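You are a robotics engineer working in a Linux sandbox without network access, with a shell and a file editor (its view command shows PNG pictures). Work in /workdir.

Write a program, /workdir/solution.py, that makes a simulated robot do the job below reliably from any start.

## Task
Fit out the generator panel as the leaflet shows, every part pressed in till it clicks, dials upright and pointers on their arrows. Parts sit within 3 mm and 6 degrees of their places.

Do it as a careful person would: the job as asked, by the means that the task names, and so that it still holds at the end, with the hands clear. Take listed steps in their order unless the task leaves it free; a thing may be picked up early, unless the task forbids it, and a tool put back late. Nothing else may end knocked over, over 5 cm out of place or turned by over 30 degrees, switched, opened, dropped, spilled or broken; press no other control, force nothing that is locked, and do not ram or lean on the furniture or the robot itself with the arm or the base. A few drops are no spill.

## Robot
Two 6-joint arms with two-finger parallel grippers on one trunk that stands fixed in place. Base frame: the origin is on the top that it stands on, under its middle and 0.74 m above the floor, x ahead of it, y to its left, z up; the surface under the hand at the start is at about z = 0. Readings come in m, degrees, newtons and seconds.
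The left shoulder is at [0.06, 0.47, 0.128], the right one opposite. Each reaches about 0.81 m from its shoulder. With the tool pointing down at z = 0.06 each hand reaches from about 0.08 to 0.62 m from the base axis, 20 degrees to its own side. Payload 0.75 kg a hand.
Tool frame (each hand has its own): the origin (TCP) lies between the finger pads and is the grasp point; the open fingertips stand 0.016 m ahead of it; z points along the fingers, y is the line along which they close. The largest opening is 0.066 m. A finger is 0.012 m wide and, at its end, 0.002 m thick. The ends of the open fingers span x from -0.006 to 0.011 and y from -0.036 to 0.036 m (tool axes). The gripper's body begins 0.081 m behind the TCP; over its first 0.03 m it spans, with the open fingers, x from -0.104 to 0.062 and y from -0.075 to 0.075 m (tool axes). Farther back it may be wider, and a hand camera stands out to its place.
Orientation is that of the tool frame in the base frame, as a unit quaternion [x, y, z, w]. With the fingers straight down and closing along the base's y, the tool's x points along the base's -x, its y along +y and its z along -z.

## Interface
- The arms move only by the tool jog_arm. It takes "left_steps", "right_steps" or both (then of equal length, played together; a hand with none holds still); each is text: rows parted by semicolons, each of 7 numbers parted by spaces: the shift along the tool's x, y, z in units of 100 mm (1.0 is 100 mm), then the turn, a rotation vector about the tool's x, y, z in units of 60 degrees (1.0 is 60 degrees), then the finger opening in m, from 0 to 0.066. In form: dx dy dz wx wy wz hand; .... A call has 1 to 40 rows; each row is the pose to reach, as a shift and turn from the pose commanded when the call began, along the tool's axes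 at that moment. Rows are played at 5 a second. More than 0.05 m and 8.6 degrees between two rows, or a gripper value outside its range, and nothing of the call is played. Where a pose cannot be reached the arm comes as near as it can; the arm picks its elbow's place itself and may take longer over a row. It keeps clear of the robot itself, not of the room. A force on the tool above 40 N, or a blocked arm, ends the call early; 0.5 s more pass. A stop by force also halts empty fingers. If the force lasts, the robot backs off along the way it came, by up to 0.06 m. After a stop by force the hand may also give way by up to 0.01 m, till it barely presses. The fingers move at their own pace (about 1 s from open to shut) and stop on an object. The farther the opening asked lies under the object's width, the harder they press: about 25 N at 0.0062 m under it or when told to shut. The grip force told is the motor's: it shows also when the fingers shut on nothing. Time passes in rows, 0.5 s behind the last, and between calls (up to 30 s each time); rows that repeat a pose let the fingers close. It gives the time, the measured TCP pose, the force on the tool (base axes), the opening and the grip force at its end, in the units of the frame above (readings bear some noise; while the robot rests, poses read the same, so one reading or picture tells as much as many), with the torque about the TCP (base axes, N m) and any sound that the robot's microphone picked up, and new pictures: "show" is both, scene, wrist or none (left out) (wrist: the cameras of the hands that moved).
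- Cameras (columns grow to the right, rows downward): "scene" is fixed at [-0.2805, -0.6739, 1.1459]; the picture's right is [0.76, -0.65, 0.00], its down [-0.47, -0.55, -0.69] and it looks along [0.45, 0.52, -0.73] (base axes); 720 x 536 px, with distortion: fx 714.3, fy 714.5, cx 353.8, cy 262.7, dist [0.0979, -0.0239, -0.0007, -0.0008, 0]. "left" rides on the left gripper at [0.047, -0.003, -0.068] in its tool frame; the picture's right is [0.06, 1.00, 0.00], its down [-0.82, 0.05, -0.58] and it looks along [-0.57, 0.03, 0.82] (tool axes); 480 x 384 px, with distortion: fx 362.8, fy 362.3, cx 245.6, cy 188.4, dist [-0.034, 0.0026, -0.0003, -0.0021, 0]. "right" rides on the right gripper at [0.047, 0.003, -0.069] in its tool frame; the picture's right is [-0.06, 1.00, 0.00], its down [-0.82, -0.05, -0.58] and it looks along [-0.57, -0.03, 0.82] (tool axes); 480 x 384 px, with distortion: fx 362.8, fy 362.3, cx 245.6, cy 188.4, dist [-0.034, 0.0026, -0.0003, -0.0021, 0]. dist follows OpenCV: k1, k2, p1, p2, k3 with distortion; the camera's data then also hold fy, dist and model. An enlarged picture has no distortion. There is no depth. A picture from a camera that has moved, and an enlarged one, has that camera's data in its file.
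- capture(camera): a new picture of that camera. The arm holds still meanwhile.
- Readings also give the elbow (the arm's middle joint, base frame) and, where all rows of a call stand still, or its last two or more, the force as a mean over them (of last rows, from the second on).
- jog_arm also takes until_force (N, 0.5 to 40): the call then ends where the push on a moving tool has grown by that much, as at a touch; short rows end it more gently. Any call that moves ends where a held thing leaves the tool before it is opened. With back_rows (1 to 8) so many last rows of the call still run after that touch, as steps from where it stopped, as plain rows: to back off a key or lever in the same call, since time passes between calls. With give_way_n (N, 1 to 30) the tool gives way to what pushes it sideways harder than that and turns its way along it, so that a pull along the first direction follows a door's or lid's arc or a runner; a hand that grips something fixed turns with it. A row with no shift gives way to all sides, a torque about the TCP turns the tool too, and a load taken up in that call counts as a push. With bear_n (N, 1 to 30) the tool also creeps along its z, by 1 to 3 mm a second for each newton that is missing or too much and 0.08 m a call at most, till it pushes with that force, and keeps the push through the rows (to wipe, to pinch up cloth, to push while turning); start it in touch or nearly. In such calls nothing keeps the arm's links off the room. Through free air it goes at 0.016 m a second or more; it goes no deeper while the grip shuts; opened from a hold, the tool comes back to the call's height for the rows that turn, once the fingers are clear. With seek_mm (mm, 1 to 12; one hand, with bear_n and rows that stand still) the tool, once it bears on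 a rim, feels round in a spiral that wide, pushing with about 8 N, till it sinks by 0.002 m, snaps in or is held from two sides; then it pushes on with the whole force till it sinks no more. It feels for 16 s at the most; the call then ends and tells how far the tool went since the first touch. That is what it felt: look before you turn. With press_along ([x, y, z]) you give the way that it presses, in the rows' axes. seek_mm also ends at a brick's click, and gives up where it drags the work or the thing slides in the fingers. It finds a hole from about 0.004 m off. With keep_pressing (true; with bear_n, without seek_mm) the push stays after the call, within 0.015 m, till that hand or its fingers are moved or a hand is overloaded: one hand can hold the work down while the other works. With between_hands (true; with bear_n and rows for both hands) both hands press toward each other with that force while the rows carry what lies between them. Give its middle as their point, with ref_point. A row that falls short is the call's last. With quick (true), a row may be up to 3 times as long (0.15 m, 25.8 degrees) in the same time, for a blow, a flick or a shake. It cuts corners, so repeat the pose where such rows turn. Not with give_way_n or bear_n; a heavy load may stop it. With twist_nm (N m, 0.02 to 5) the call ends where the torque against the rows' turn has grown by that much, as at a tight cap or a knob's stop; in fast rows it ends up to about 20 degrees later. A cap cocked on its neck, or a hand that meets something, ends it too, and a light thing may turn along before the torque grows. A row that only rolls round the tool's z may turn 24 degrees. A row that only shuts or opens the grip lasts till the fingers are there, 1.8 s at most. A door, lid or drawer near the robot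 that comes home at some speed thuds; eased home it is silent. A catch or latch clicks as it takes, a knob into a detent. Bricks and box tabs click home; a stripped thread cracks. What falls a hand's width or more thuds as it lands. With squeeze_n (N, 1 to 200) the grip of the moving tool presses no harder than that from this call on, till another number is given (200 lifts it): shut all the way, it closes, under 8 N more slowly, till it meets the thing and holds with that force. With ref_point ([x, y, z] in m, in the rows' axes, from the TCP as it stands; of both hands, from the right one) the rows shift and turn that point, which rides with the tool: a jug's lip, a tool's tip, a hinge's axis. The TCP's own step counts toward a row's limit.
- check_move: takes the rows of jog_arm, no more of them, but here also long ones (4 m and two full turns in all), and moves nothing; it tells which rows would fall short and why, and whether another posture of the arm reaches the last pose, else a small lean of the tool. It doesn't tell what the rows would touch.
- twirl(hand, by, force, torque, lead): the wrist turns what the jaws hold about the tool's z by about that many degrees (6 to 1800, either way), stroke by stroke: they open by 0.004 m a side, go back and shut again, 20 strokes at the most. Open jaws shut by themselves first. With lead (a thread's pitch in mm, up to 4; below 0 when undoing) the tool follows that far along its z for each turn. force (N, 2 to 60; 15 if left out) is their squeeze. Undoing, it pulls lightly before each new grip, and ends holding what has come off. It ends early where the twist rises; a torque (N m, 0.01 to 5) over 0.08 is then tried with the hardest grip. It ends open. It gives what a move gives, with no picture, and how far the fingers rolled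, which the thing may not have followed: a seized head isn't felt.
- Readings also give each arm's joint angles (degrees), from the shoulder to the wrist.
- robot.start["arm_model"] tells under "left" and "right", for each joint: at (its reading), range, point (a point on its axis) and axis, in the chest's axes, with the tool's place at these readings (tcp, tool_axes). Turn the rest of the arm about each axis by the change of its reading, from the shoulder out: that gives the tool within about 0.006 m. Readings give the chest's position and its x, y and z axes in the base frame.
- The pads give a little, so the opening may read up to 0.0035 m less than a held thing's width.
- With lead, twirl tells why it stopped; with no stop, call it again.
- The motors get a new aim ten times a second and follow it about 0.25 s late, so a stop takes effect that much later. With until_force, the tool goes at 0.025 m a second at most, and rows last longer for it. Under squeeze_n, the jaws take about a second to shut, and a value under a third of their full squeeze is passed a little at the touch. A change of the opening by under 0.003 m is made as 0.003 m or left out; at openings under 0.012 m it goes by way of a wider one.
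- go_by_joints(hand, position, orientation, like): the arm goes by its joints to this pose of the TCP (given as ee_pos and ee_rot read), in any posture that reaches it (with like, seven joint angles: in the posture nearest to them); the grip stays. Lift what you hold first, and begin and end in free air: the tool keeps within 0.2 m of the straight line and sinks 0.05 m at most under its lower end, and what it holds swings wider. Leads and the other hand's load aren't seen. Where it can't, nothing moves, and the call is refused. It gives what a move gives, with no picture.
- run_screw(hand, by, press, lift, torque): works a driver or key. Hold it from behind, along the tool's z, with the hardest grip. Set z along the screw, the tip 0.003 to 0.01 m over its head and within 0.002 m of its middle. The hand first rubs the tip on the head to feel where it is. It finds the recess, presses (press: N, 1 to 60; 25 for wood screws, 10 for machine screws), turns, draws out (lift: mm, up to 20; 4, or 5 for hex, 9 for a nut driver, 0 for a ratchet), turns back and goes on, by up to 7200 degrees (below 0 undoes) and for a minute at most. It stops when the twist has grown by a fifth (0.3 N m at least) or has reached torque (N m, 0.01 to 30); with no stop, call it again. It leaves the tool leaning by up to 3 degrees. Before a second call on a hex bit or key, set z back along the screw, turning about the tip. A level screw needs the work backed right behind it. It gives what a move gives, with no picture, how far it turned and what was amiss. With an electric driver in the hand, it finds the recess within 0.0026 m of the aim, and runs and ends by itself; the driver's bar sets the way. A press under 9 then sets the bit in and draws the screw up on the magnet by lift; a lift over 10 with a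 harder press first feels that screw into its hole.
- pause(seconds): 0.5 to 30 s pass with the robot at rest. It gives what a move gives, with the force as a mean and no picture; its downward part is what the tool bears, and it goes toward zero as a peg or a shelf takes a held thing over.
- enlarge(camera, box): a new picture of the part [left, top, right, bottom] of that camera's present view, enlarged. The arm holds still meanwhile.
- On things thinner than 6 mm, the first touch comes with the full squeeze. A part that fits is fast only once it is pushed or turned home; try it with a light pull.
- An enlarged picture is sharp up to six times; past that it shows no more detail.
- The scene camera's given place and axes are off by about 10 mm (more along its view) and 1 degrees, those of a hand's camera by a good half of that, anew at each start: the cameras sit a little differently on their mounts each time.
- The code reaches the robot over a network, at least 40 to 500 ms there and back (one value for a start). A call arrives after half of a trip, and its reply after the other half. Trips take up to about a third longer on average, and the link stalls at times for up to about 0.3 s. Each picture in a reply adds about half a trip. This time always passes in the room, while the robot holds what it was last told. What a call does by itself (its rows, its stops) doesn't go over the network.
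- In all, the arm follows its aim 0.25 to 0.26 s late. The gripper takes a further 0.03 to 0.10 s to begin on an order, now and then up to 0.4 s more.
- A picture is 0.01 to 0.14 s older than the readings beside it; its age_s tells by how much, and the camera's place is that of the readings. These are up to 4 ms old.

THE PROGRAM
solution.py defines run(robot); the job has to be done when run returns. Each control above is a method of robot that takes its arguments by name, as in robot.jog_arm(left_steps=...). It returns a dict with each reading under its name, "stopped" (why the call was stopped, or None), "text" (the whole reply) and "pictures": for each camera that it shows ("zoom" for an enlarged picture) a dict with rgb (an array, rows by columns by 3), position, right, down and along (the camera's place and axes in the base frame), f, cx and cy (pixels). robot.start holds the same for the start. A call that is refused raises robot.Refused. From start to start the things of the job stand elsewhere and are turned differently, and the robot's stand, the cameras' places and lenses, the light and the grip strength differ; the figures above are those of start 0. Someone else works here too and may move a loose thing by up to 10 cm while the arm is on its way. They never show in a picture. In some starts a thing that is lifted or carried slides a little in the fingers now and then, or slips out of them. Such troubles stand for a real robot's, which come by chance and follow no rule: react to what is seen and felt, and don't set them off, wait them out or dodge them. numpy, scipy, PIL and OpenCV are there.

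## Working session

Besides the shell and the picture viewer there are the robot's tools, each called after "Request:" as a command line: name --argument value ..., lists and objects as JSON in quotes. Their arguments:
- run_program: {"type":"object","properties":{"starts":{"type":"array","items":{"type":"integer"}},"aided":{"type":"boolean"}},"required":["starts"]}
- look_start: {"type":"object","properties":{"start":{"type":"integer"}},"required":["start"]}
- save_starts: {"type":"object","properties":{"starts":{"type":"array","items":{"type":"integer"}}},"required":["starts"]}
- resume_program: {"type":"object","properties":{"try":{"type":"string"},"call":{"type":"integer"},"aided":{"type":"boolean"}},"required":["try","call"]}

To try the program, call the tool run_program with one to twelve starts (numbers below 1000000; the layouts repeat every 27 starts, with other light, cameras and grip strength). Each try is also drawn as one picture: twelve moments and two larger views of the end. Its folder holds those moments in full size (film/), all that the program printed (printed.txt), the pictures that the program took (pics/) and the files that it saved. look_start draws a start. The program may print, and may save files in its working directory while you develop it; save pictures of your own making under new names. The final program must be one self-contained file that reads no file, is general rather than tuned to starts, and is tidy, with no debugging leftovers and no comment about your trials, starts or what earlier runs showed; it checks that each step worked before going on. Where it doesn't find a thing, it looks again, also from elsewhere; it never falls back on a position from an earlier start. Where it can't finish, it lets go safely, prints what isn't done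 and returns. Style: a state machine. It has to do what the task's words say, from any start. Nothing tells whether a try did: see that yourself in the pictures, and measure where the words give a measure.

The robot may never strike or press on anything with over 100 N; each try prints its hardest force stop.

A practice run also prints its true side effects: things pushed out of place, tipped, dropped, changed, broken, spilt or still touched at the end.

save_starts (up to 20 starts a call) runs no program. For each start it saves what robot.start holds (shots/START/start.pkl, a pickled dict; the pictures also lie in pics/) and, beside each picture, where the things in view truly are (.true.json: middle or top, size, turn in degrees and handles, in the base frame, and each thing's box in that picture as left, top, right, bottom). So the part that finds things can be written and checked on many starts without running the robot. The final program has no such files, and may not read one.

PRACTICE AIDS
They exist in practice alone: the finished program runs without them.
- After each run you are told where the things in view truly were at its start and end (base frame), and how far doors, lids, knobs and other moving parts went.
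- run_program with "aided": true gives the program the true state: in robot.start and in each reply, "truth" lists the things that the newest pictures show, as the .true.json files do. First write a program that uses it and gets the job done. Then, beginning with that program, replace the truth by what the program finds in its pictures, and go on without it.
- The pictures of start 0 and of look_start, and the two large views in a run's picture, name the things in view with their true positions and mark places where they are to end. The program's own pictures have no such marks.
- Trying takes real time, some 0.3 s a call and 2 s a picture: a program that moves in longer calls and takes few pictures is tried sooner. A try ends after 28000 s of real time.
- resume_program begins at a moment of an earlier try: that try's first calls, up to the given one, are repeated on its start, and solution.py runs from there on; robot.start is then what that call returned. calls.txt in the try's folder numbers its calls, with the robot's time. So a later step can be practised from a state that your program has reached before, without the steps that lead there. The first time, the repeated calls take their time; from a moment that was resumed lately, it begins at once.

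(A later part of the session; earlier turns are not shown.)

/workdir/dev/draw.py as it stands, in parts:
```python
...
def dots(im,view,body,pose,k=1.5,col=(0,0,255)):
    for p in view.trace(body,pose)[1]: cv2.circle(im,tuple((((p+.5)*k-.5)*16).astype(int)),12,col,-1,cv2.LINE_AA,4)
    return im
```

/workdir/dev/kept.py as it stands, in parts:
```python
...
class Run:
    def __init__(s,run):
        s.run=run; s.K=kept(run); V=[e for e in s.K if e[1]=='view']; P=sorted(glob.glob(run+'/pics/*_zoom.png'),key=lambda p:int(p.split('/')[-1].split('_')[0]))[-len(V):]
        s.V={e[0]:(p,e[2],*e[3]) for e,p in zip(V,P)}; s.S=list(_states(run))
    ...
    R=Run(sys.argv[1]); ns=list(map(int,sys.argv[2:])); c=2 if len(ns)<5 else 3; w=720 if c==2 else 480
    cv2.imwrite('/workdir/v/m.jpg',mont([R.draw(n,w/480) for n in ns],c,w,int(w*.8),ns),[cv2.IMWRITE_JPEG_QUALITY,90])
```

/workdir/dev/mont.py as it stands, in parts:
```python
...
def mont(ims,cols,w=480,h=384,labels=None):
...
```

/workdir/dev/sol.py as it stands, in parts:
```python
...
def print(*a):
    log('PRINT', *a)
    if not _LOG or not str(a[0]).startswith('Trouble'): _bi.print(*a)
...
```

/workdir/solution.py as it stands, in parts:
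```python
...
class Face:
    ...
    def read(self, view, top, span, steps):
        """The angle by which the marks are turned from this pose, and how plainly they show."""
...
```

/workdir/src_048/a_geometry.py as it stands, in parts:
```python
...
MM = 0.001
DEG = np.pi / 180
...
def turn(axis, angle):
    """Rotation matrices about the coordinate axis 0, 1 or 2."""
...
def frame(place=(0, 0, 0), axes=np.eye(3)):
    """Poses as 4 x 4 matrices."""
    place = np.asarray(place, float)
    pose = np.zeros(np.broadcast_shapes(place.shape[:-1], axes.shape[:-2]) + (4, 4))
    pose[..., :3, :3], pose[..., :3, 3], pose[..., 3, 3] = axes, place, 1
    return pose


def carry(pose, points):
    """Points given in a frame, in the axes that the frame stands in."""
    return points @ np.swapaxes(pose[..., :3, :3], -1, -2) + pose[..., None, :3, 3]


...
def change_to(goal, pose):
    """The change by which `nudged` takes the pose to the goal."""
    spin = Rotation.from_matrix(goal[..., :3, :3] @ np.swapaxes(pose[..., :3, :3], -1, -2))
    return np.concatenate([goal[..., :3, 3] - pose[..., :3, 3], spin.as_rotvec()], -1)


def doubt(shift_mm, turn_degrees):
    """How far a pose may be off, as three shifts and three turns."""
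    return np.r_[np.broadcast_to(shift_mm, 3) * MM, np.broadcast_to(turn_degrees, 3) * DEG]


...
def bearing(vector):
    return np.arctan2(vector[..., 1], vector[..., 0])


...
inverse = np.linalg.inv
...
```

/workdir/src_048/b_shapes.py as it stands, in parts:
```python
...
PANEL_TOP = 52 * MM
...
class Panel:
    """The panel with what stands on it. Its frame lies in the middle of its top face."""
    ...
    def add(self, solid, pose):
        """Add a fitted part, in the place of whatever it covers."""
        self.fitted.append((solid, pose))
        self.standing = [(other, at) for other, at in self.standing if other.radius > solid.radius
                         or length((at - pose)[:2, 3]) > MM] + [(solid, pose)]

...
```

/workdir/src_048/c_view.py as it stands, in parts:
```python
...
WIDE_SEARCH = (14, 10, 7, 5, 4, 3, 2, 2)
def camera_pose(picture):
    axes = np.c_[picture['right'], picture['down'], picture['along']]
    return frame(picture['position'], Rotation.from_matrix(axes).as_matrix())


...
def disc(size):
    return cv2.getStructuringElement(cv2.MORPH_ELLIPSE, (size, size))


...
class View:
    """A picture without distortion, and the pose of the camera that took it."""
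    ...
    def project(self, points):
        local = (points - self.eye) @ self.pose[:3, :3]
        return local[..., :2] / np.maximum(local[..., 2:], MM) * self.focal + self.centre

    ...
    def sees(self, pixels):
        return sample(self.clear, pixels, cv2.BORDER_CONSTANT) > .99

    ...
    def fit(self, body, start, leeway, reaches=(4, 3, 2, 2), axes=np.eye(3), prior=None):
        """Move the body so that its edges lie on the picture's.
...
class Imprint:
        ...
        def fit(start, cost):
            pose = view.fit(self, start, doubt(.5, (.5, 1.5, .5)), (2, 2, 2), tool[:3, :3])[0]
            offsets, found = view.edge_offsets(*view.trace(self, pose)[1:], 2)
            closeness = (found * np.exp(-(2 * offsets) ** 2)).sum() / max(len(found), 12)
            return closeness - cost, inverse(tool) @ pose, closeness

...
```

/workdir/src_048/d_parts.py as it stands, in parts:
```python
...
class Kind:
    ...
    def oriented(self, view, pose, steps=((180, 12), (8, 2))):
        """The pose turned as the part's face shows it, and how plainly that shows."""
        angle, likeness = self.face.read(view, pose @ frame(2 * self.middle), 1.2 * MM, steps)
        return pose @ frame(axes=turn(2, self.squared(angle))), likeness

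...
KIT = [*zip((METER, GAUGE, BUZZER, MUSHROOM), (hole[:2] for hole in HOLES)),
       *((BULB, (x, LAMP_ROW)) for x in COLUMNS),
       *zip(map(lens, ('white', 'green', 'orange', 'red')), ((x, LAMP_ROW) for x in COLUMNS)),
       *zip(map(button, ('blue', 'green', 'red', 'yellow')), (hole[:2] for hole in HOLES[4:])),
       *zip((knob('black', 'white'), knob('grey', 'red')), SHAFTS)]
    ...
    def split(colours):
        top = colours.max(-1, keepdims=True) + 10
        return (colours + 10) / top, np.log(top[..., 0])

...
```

```bash
cd /workdir && cd dev && cat > t_end.py <<'E'
# knob and dial angles against the panel, measured in each try's last pictures
from kept import *; import sol,json
sol.log=lambda *a:None
PAN={233:(.345,.084,-85),234:(.313,.122,-88),235:(.277,.121,-179),240:(.267,.117,-1),241:(.338,.062,-91),237:(.347,.071,-89)}
ims=[]
for st,(x,y,a) in PAN.items():
    run=f'/workdir/runs/049_start{st}'
    P=sorted(glob.glob(run+'/pics/*_zoom.png'),key=lambda p:int(p.split('/')[-1].split('_')[0]))
    panel=Panel(); 
    for k,(u,w) in KIT: panel.add(k.solid,frame((u*MM,w*MM,k.seat)))
    z=pic(P[-1]); v=View(z,camera_pose(z)); v.clear[cv2.dilate(np.uint8(v.rgb.max(2)<52),disc(5))>0]=0
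    g=frame((x,y,PANEL_TOP),turn(2,a*DEG)); best=(0,)
    for dz in (-15,0,15):
        for dx in range(-16,17,8):
            for dy in range(-16,17,8):
                p,_,s=v.fit(panel,frame(np.array([dx,dy,dz])*MM)@g,doubt(15,3),WIDE_SEARCH)
                if s>best[0]: best=s,p
    s,p=best; v.clear[:]=1; out=[]; im=img(v,1); dots(im,v,panel,p,1,(0,255,255))
    for k,(u,w) in KIT[-2:]:
        seat=p@frame((u*MM,w*MM,k.seat))
        if v.sees(v.project(carry(seat,2*k.middle))).all():
            q=v.fit(k.solid,seat,doubt((1,1,1.5),1))[0]; q,l=k.oriented(v,q,((180,6),(4,.5)))
            out.append((k.name,round(float(bearing(q[:3,0]@p[:3,:3])/DEG),1),'likeness %.2f'%l,(change_to(inverse(p)@q,inverse(p)@seat)[:3]/MM).round(1).tolist()))
    print(st,'panel share %.2f'%s,out); ims.append(im)
cv2.imwrite('/workdir/v/m.jpg',mont(ims,3,480,384,list(PAN)),[cv2.IMWRITE_JPEG_QUALITY,92])
E
python3 t_end.py; tail -62 ../runs/049_start233/calls.txt | head -1; grep -n "go_by\|enlarge" ../runs/049_start233/calls.txt | tail -26 | cut -d: -f2 | tr '\n' ';'
```

```text
233 panel share 0.62 [('black knob', -8.5, 'likeness 0.95', [-0.3, 0.2, -0.4]), ('grey knob', 1.0, 'likeness 0.82', [0.1, -0.0, 0.4])]
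234 panel share 0.69 [('black knob', -1.0, 'likeness 0.96', [-0.0, 0.1, 0.1]), ('grey knob', 1.0, 'likeness 0.90', [0.2, 0.0, -0.1])]
235 panel share 0.83 [('black knob', -1.0, 'likeness 0.93', [0.0, 0.5, -0.4]), ('grey knob', -1.0, 'likeness 0.92', [-0.0, 0.0, 0.2])]
240 panel share 0.88 [('black knob', 0.5, 'likeness 0.96', [0.0, 0.3, -0.2]), ('grey knob', -0.5, 'likeness 0.94', [-0.0, 0.0, -0.8])]
241 panel share 0.46 [('black knob', 20.0, 'likeness 0.68', [-0.4, 0.1, 0.4]), ('grey knob', 3.5, 'likeness 0.86', [0.5, 0.7, 0.5])]
237 panel share 0.88 [('black knob', -4.0, 'likeness 0.95', [0.1, 0.4, -0.5]), ('grey knob', -0.0, 'likeness 0.95', [0.0, 0.1, -0.1])]
1008 1882.8 s enlarge
957 1795.2 s enlarge;960 1802.6 s enlarge;963 1806.5 s enlarge;969 1816.8 s enlarge;973 1824.1 s go_by_joints;977 1829.2 s enlarge;979 1833.8 s enlarge;981 1839.3 s enlarge;987 1847.8 s enlarge;990 1852.0 s enlarge;993 1859.6 s enlarge;996 1863.6 s enlarge;1002 1874.0 s enlarge;1008 1882.8 s enlarge;1018 1900.6 s go_by_joints;1022 1906.2 s enlarge;1024 1910.0 s enlarge;1027 1919.8 s enlarge;1034 1929.2 s enlarge;1037 1933.2 s enlarge;1039 1938.3 s enlarge;1042 1942.3 s enlarge;1048 1952.5 s enlarge;1054 1961.1 s enlarge;1064 1978.3 s go_by_joints;1068 1983.9 s enlarge;
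```

View /workdir/v/m.jpg

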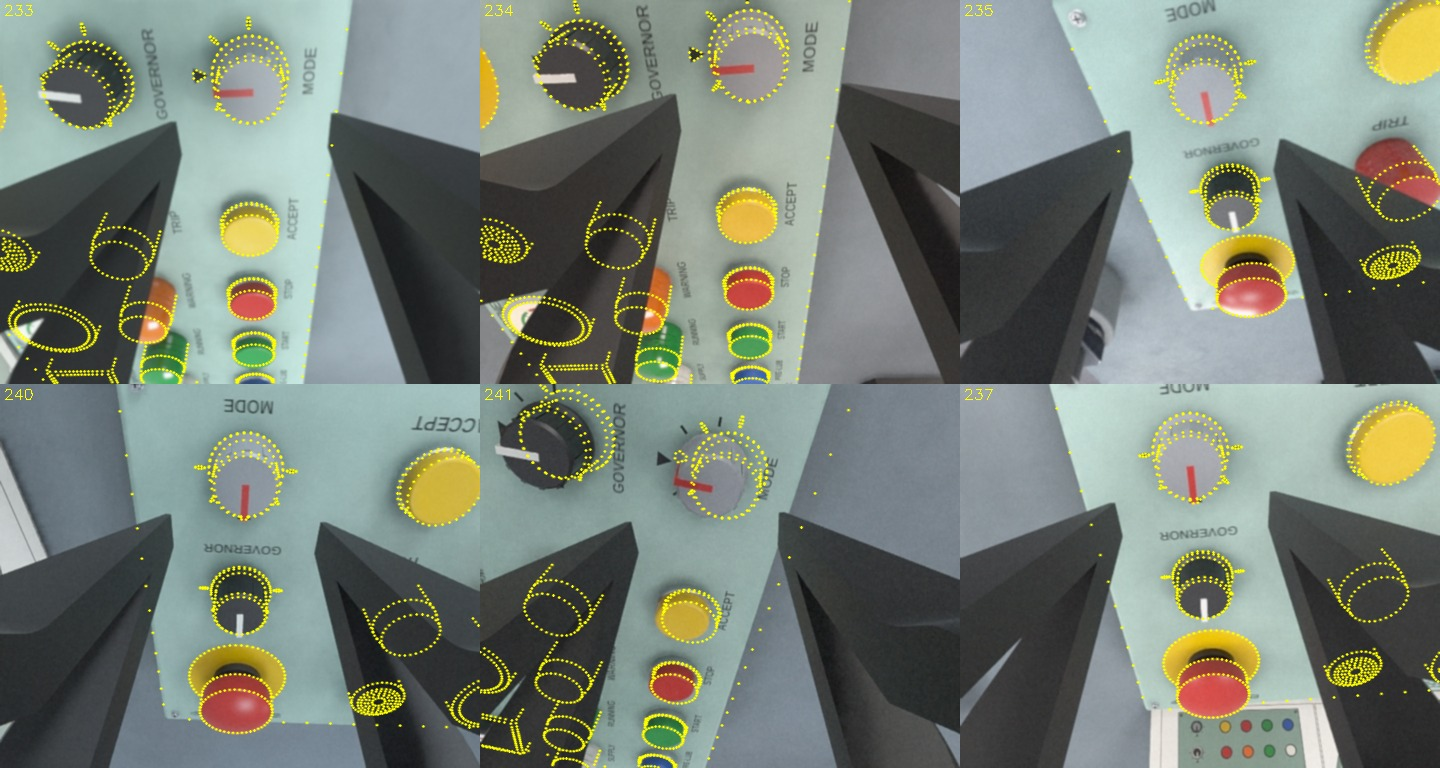

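```bash
cd /workdir/dev && cat > t_233.py <<'E'
from kept import *; import sol,json
sol.log=lambda *a:None
run='/workdir/runs/049_start233'
P=sorted(glob.glob(run+'/pics/*_zoom.png'),key=lambda p:int(p.split('/')[-1].split('_')[0]))
N=[int(l.split()[0]) for l in open(run+'/calls.txt') if 'enlarge' in l]; PIC=dict(zip(N,P))
panel=Panel()
for k,(u,w) in KIT[:-2]: panel.add(k.solid,frame((u*MM,w*MM,k.seat)))
k,(u,w)=KIT[-2]; ims=[]; ns=[990,996,1002,1008,1022,1024]
for n in ns:
    z=pic(PIC[n]); v=View(z,camera_pose(z)); im=img(v,1)
    if n in(1002,1008,1022):
        v.clear[cv2.dilate(np.uint8(v.rgb.max(2)<60),disc(5))>0]=0
        g=frame((.345,.084,PANEL_TOP),turn(2,-85*DEG))
        s,p=max(((lambda f:(f[2],f[0]))(v.fit(panel,frame(np.array([dx,dy,dz])*MM)@g,doubt(15,3),WIDE_SEARCH)) for dz in(-15,0,15) for dx in range(-16,17,8) for dy in range(-16,17,8)),key=lambda e:e[0])
        v.clear[:]=1; seat=p@frame((u*MM,w*MM,k.seat)); q,_,sh=v.fit(k.solid,seat,doubt((1,1,1.5),1)); q,l=k.oriented(v,q,((180,6),(4,.5)))
        print(n,'panel %.2f part %.2f'%(s,sh),'angle %.1f likeness %.2f'%(bearing(q[:3,0]@p[:3,:3])/DEG,l),change_to(inverse(p)@q,inverse(p)@seat)[:3]/MM); dots(im,v,k.solid,q,1,(0,0,255))
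    ims.append(im)
cv2.imwrite('/workdir/v/m.jpg',mont(ims,3,480,384,ns),[cv2.IMWRITE_JPEG_QUALITY,92])
for st in 233,235:
    L=[l.split() for l in open(f'/workdir/runs/049_start{st}/calls.txt')]
    print(st,[(a[0],a[1],round(float(a[1])-float(b[1]),1),round(float(b[1])-float(c[1]),1)) for c,b,a in zip(L,L[1:],L[2:]) if a[3]=='go_by_joints' and float(b[1])-float(c[1])<2.2][1:])
E
python3 t_233.py; sed -n 1008,1022p ../runs/049_start233/calls.txt | tr '\n' ';'; grep -h "verify" ../runs/0[34]*/log.txt | grep -v "==" | wc -l
```

```text
1002 panel 0.44 part 0.45 angle 32.0 likeness 0.62 [-0.25  0.3  -0.06]
1008 panel 0.42 part 0.27 angle 140.0 likeness 0.25 [-0.5  -0.25 -0.23]
1022 panel 0.49 part 0.46 angle -7.0 likeness 0.95 [ 0.17 -0.01 -0.97]
233 []
235 []
1008 1882.8 s enlarge;1009 1884.9 s jog_arm;1010 1886.6 s jog_arm;1011 1888.3 s jog_arm;1012 1889.6 s jog_arm;1013 1891.1 s jog_arm;1014 1892.4 s jog_arm;1015 1893.8 s jog_arm;1016 1896.6 s jog_arm;1017 1899.3 s jog_arm;1018 1900.6 s go_by_joints;1019 1902.3 s jog_arm;1020 1904.0 s jog_arm;1021 1905.8 s jog_arm;1022 1906.2 s enlarge;926
```

View /workdir/v/m.jpg

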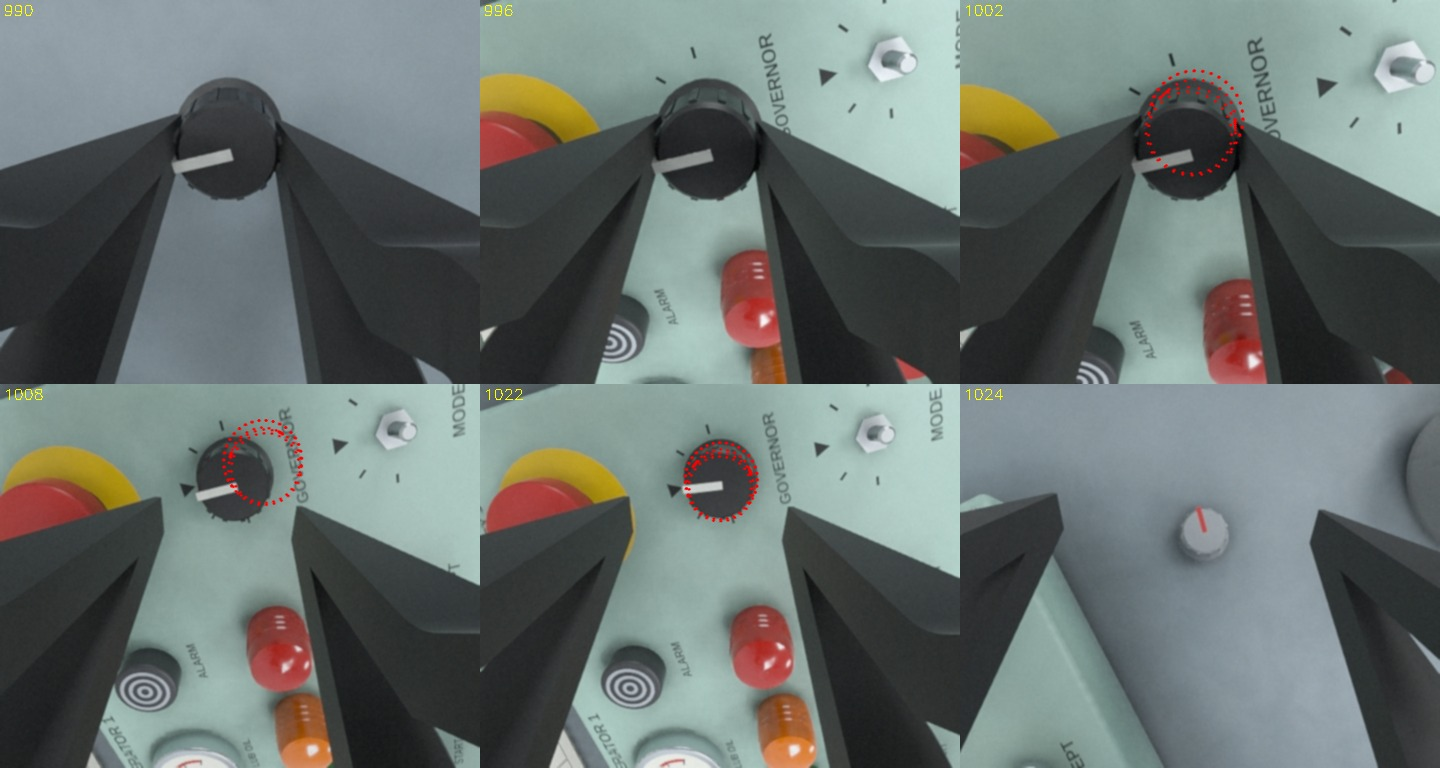

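```bash
cd /workdir && md5sum solution.py dev/final_048.py && wc -l solution.py && python3 -c "import ast;ast.parse(open('solution.py').read());print('parses')" && grep -nE "open\(|pickle|truth|imwrite|imread|np\.load|np\.save" solution.py | head
```

```text
960c7040a9e1456c9ace304ac744dbd3  solution.py
960c7040a9e1456c9ace304ac744dbd3  dev/final_048.py
2437 solution.py
parses
```

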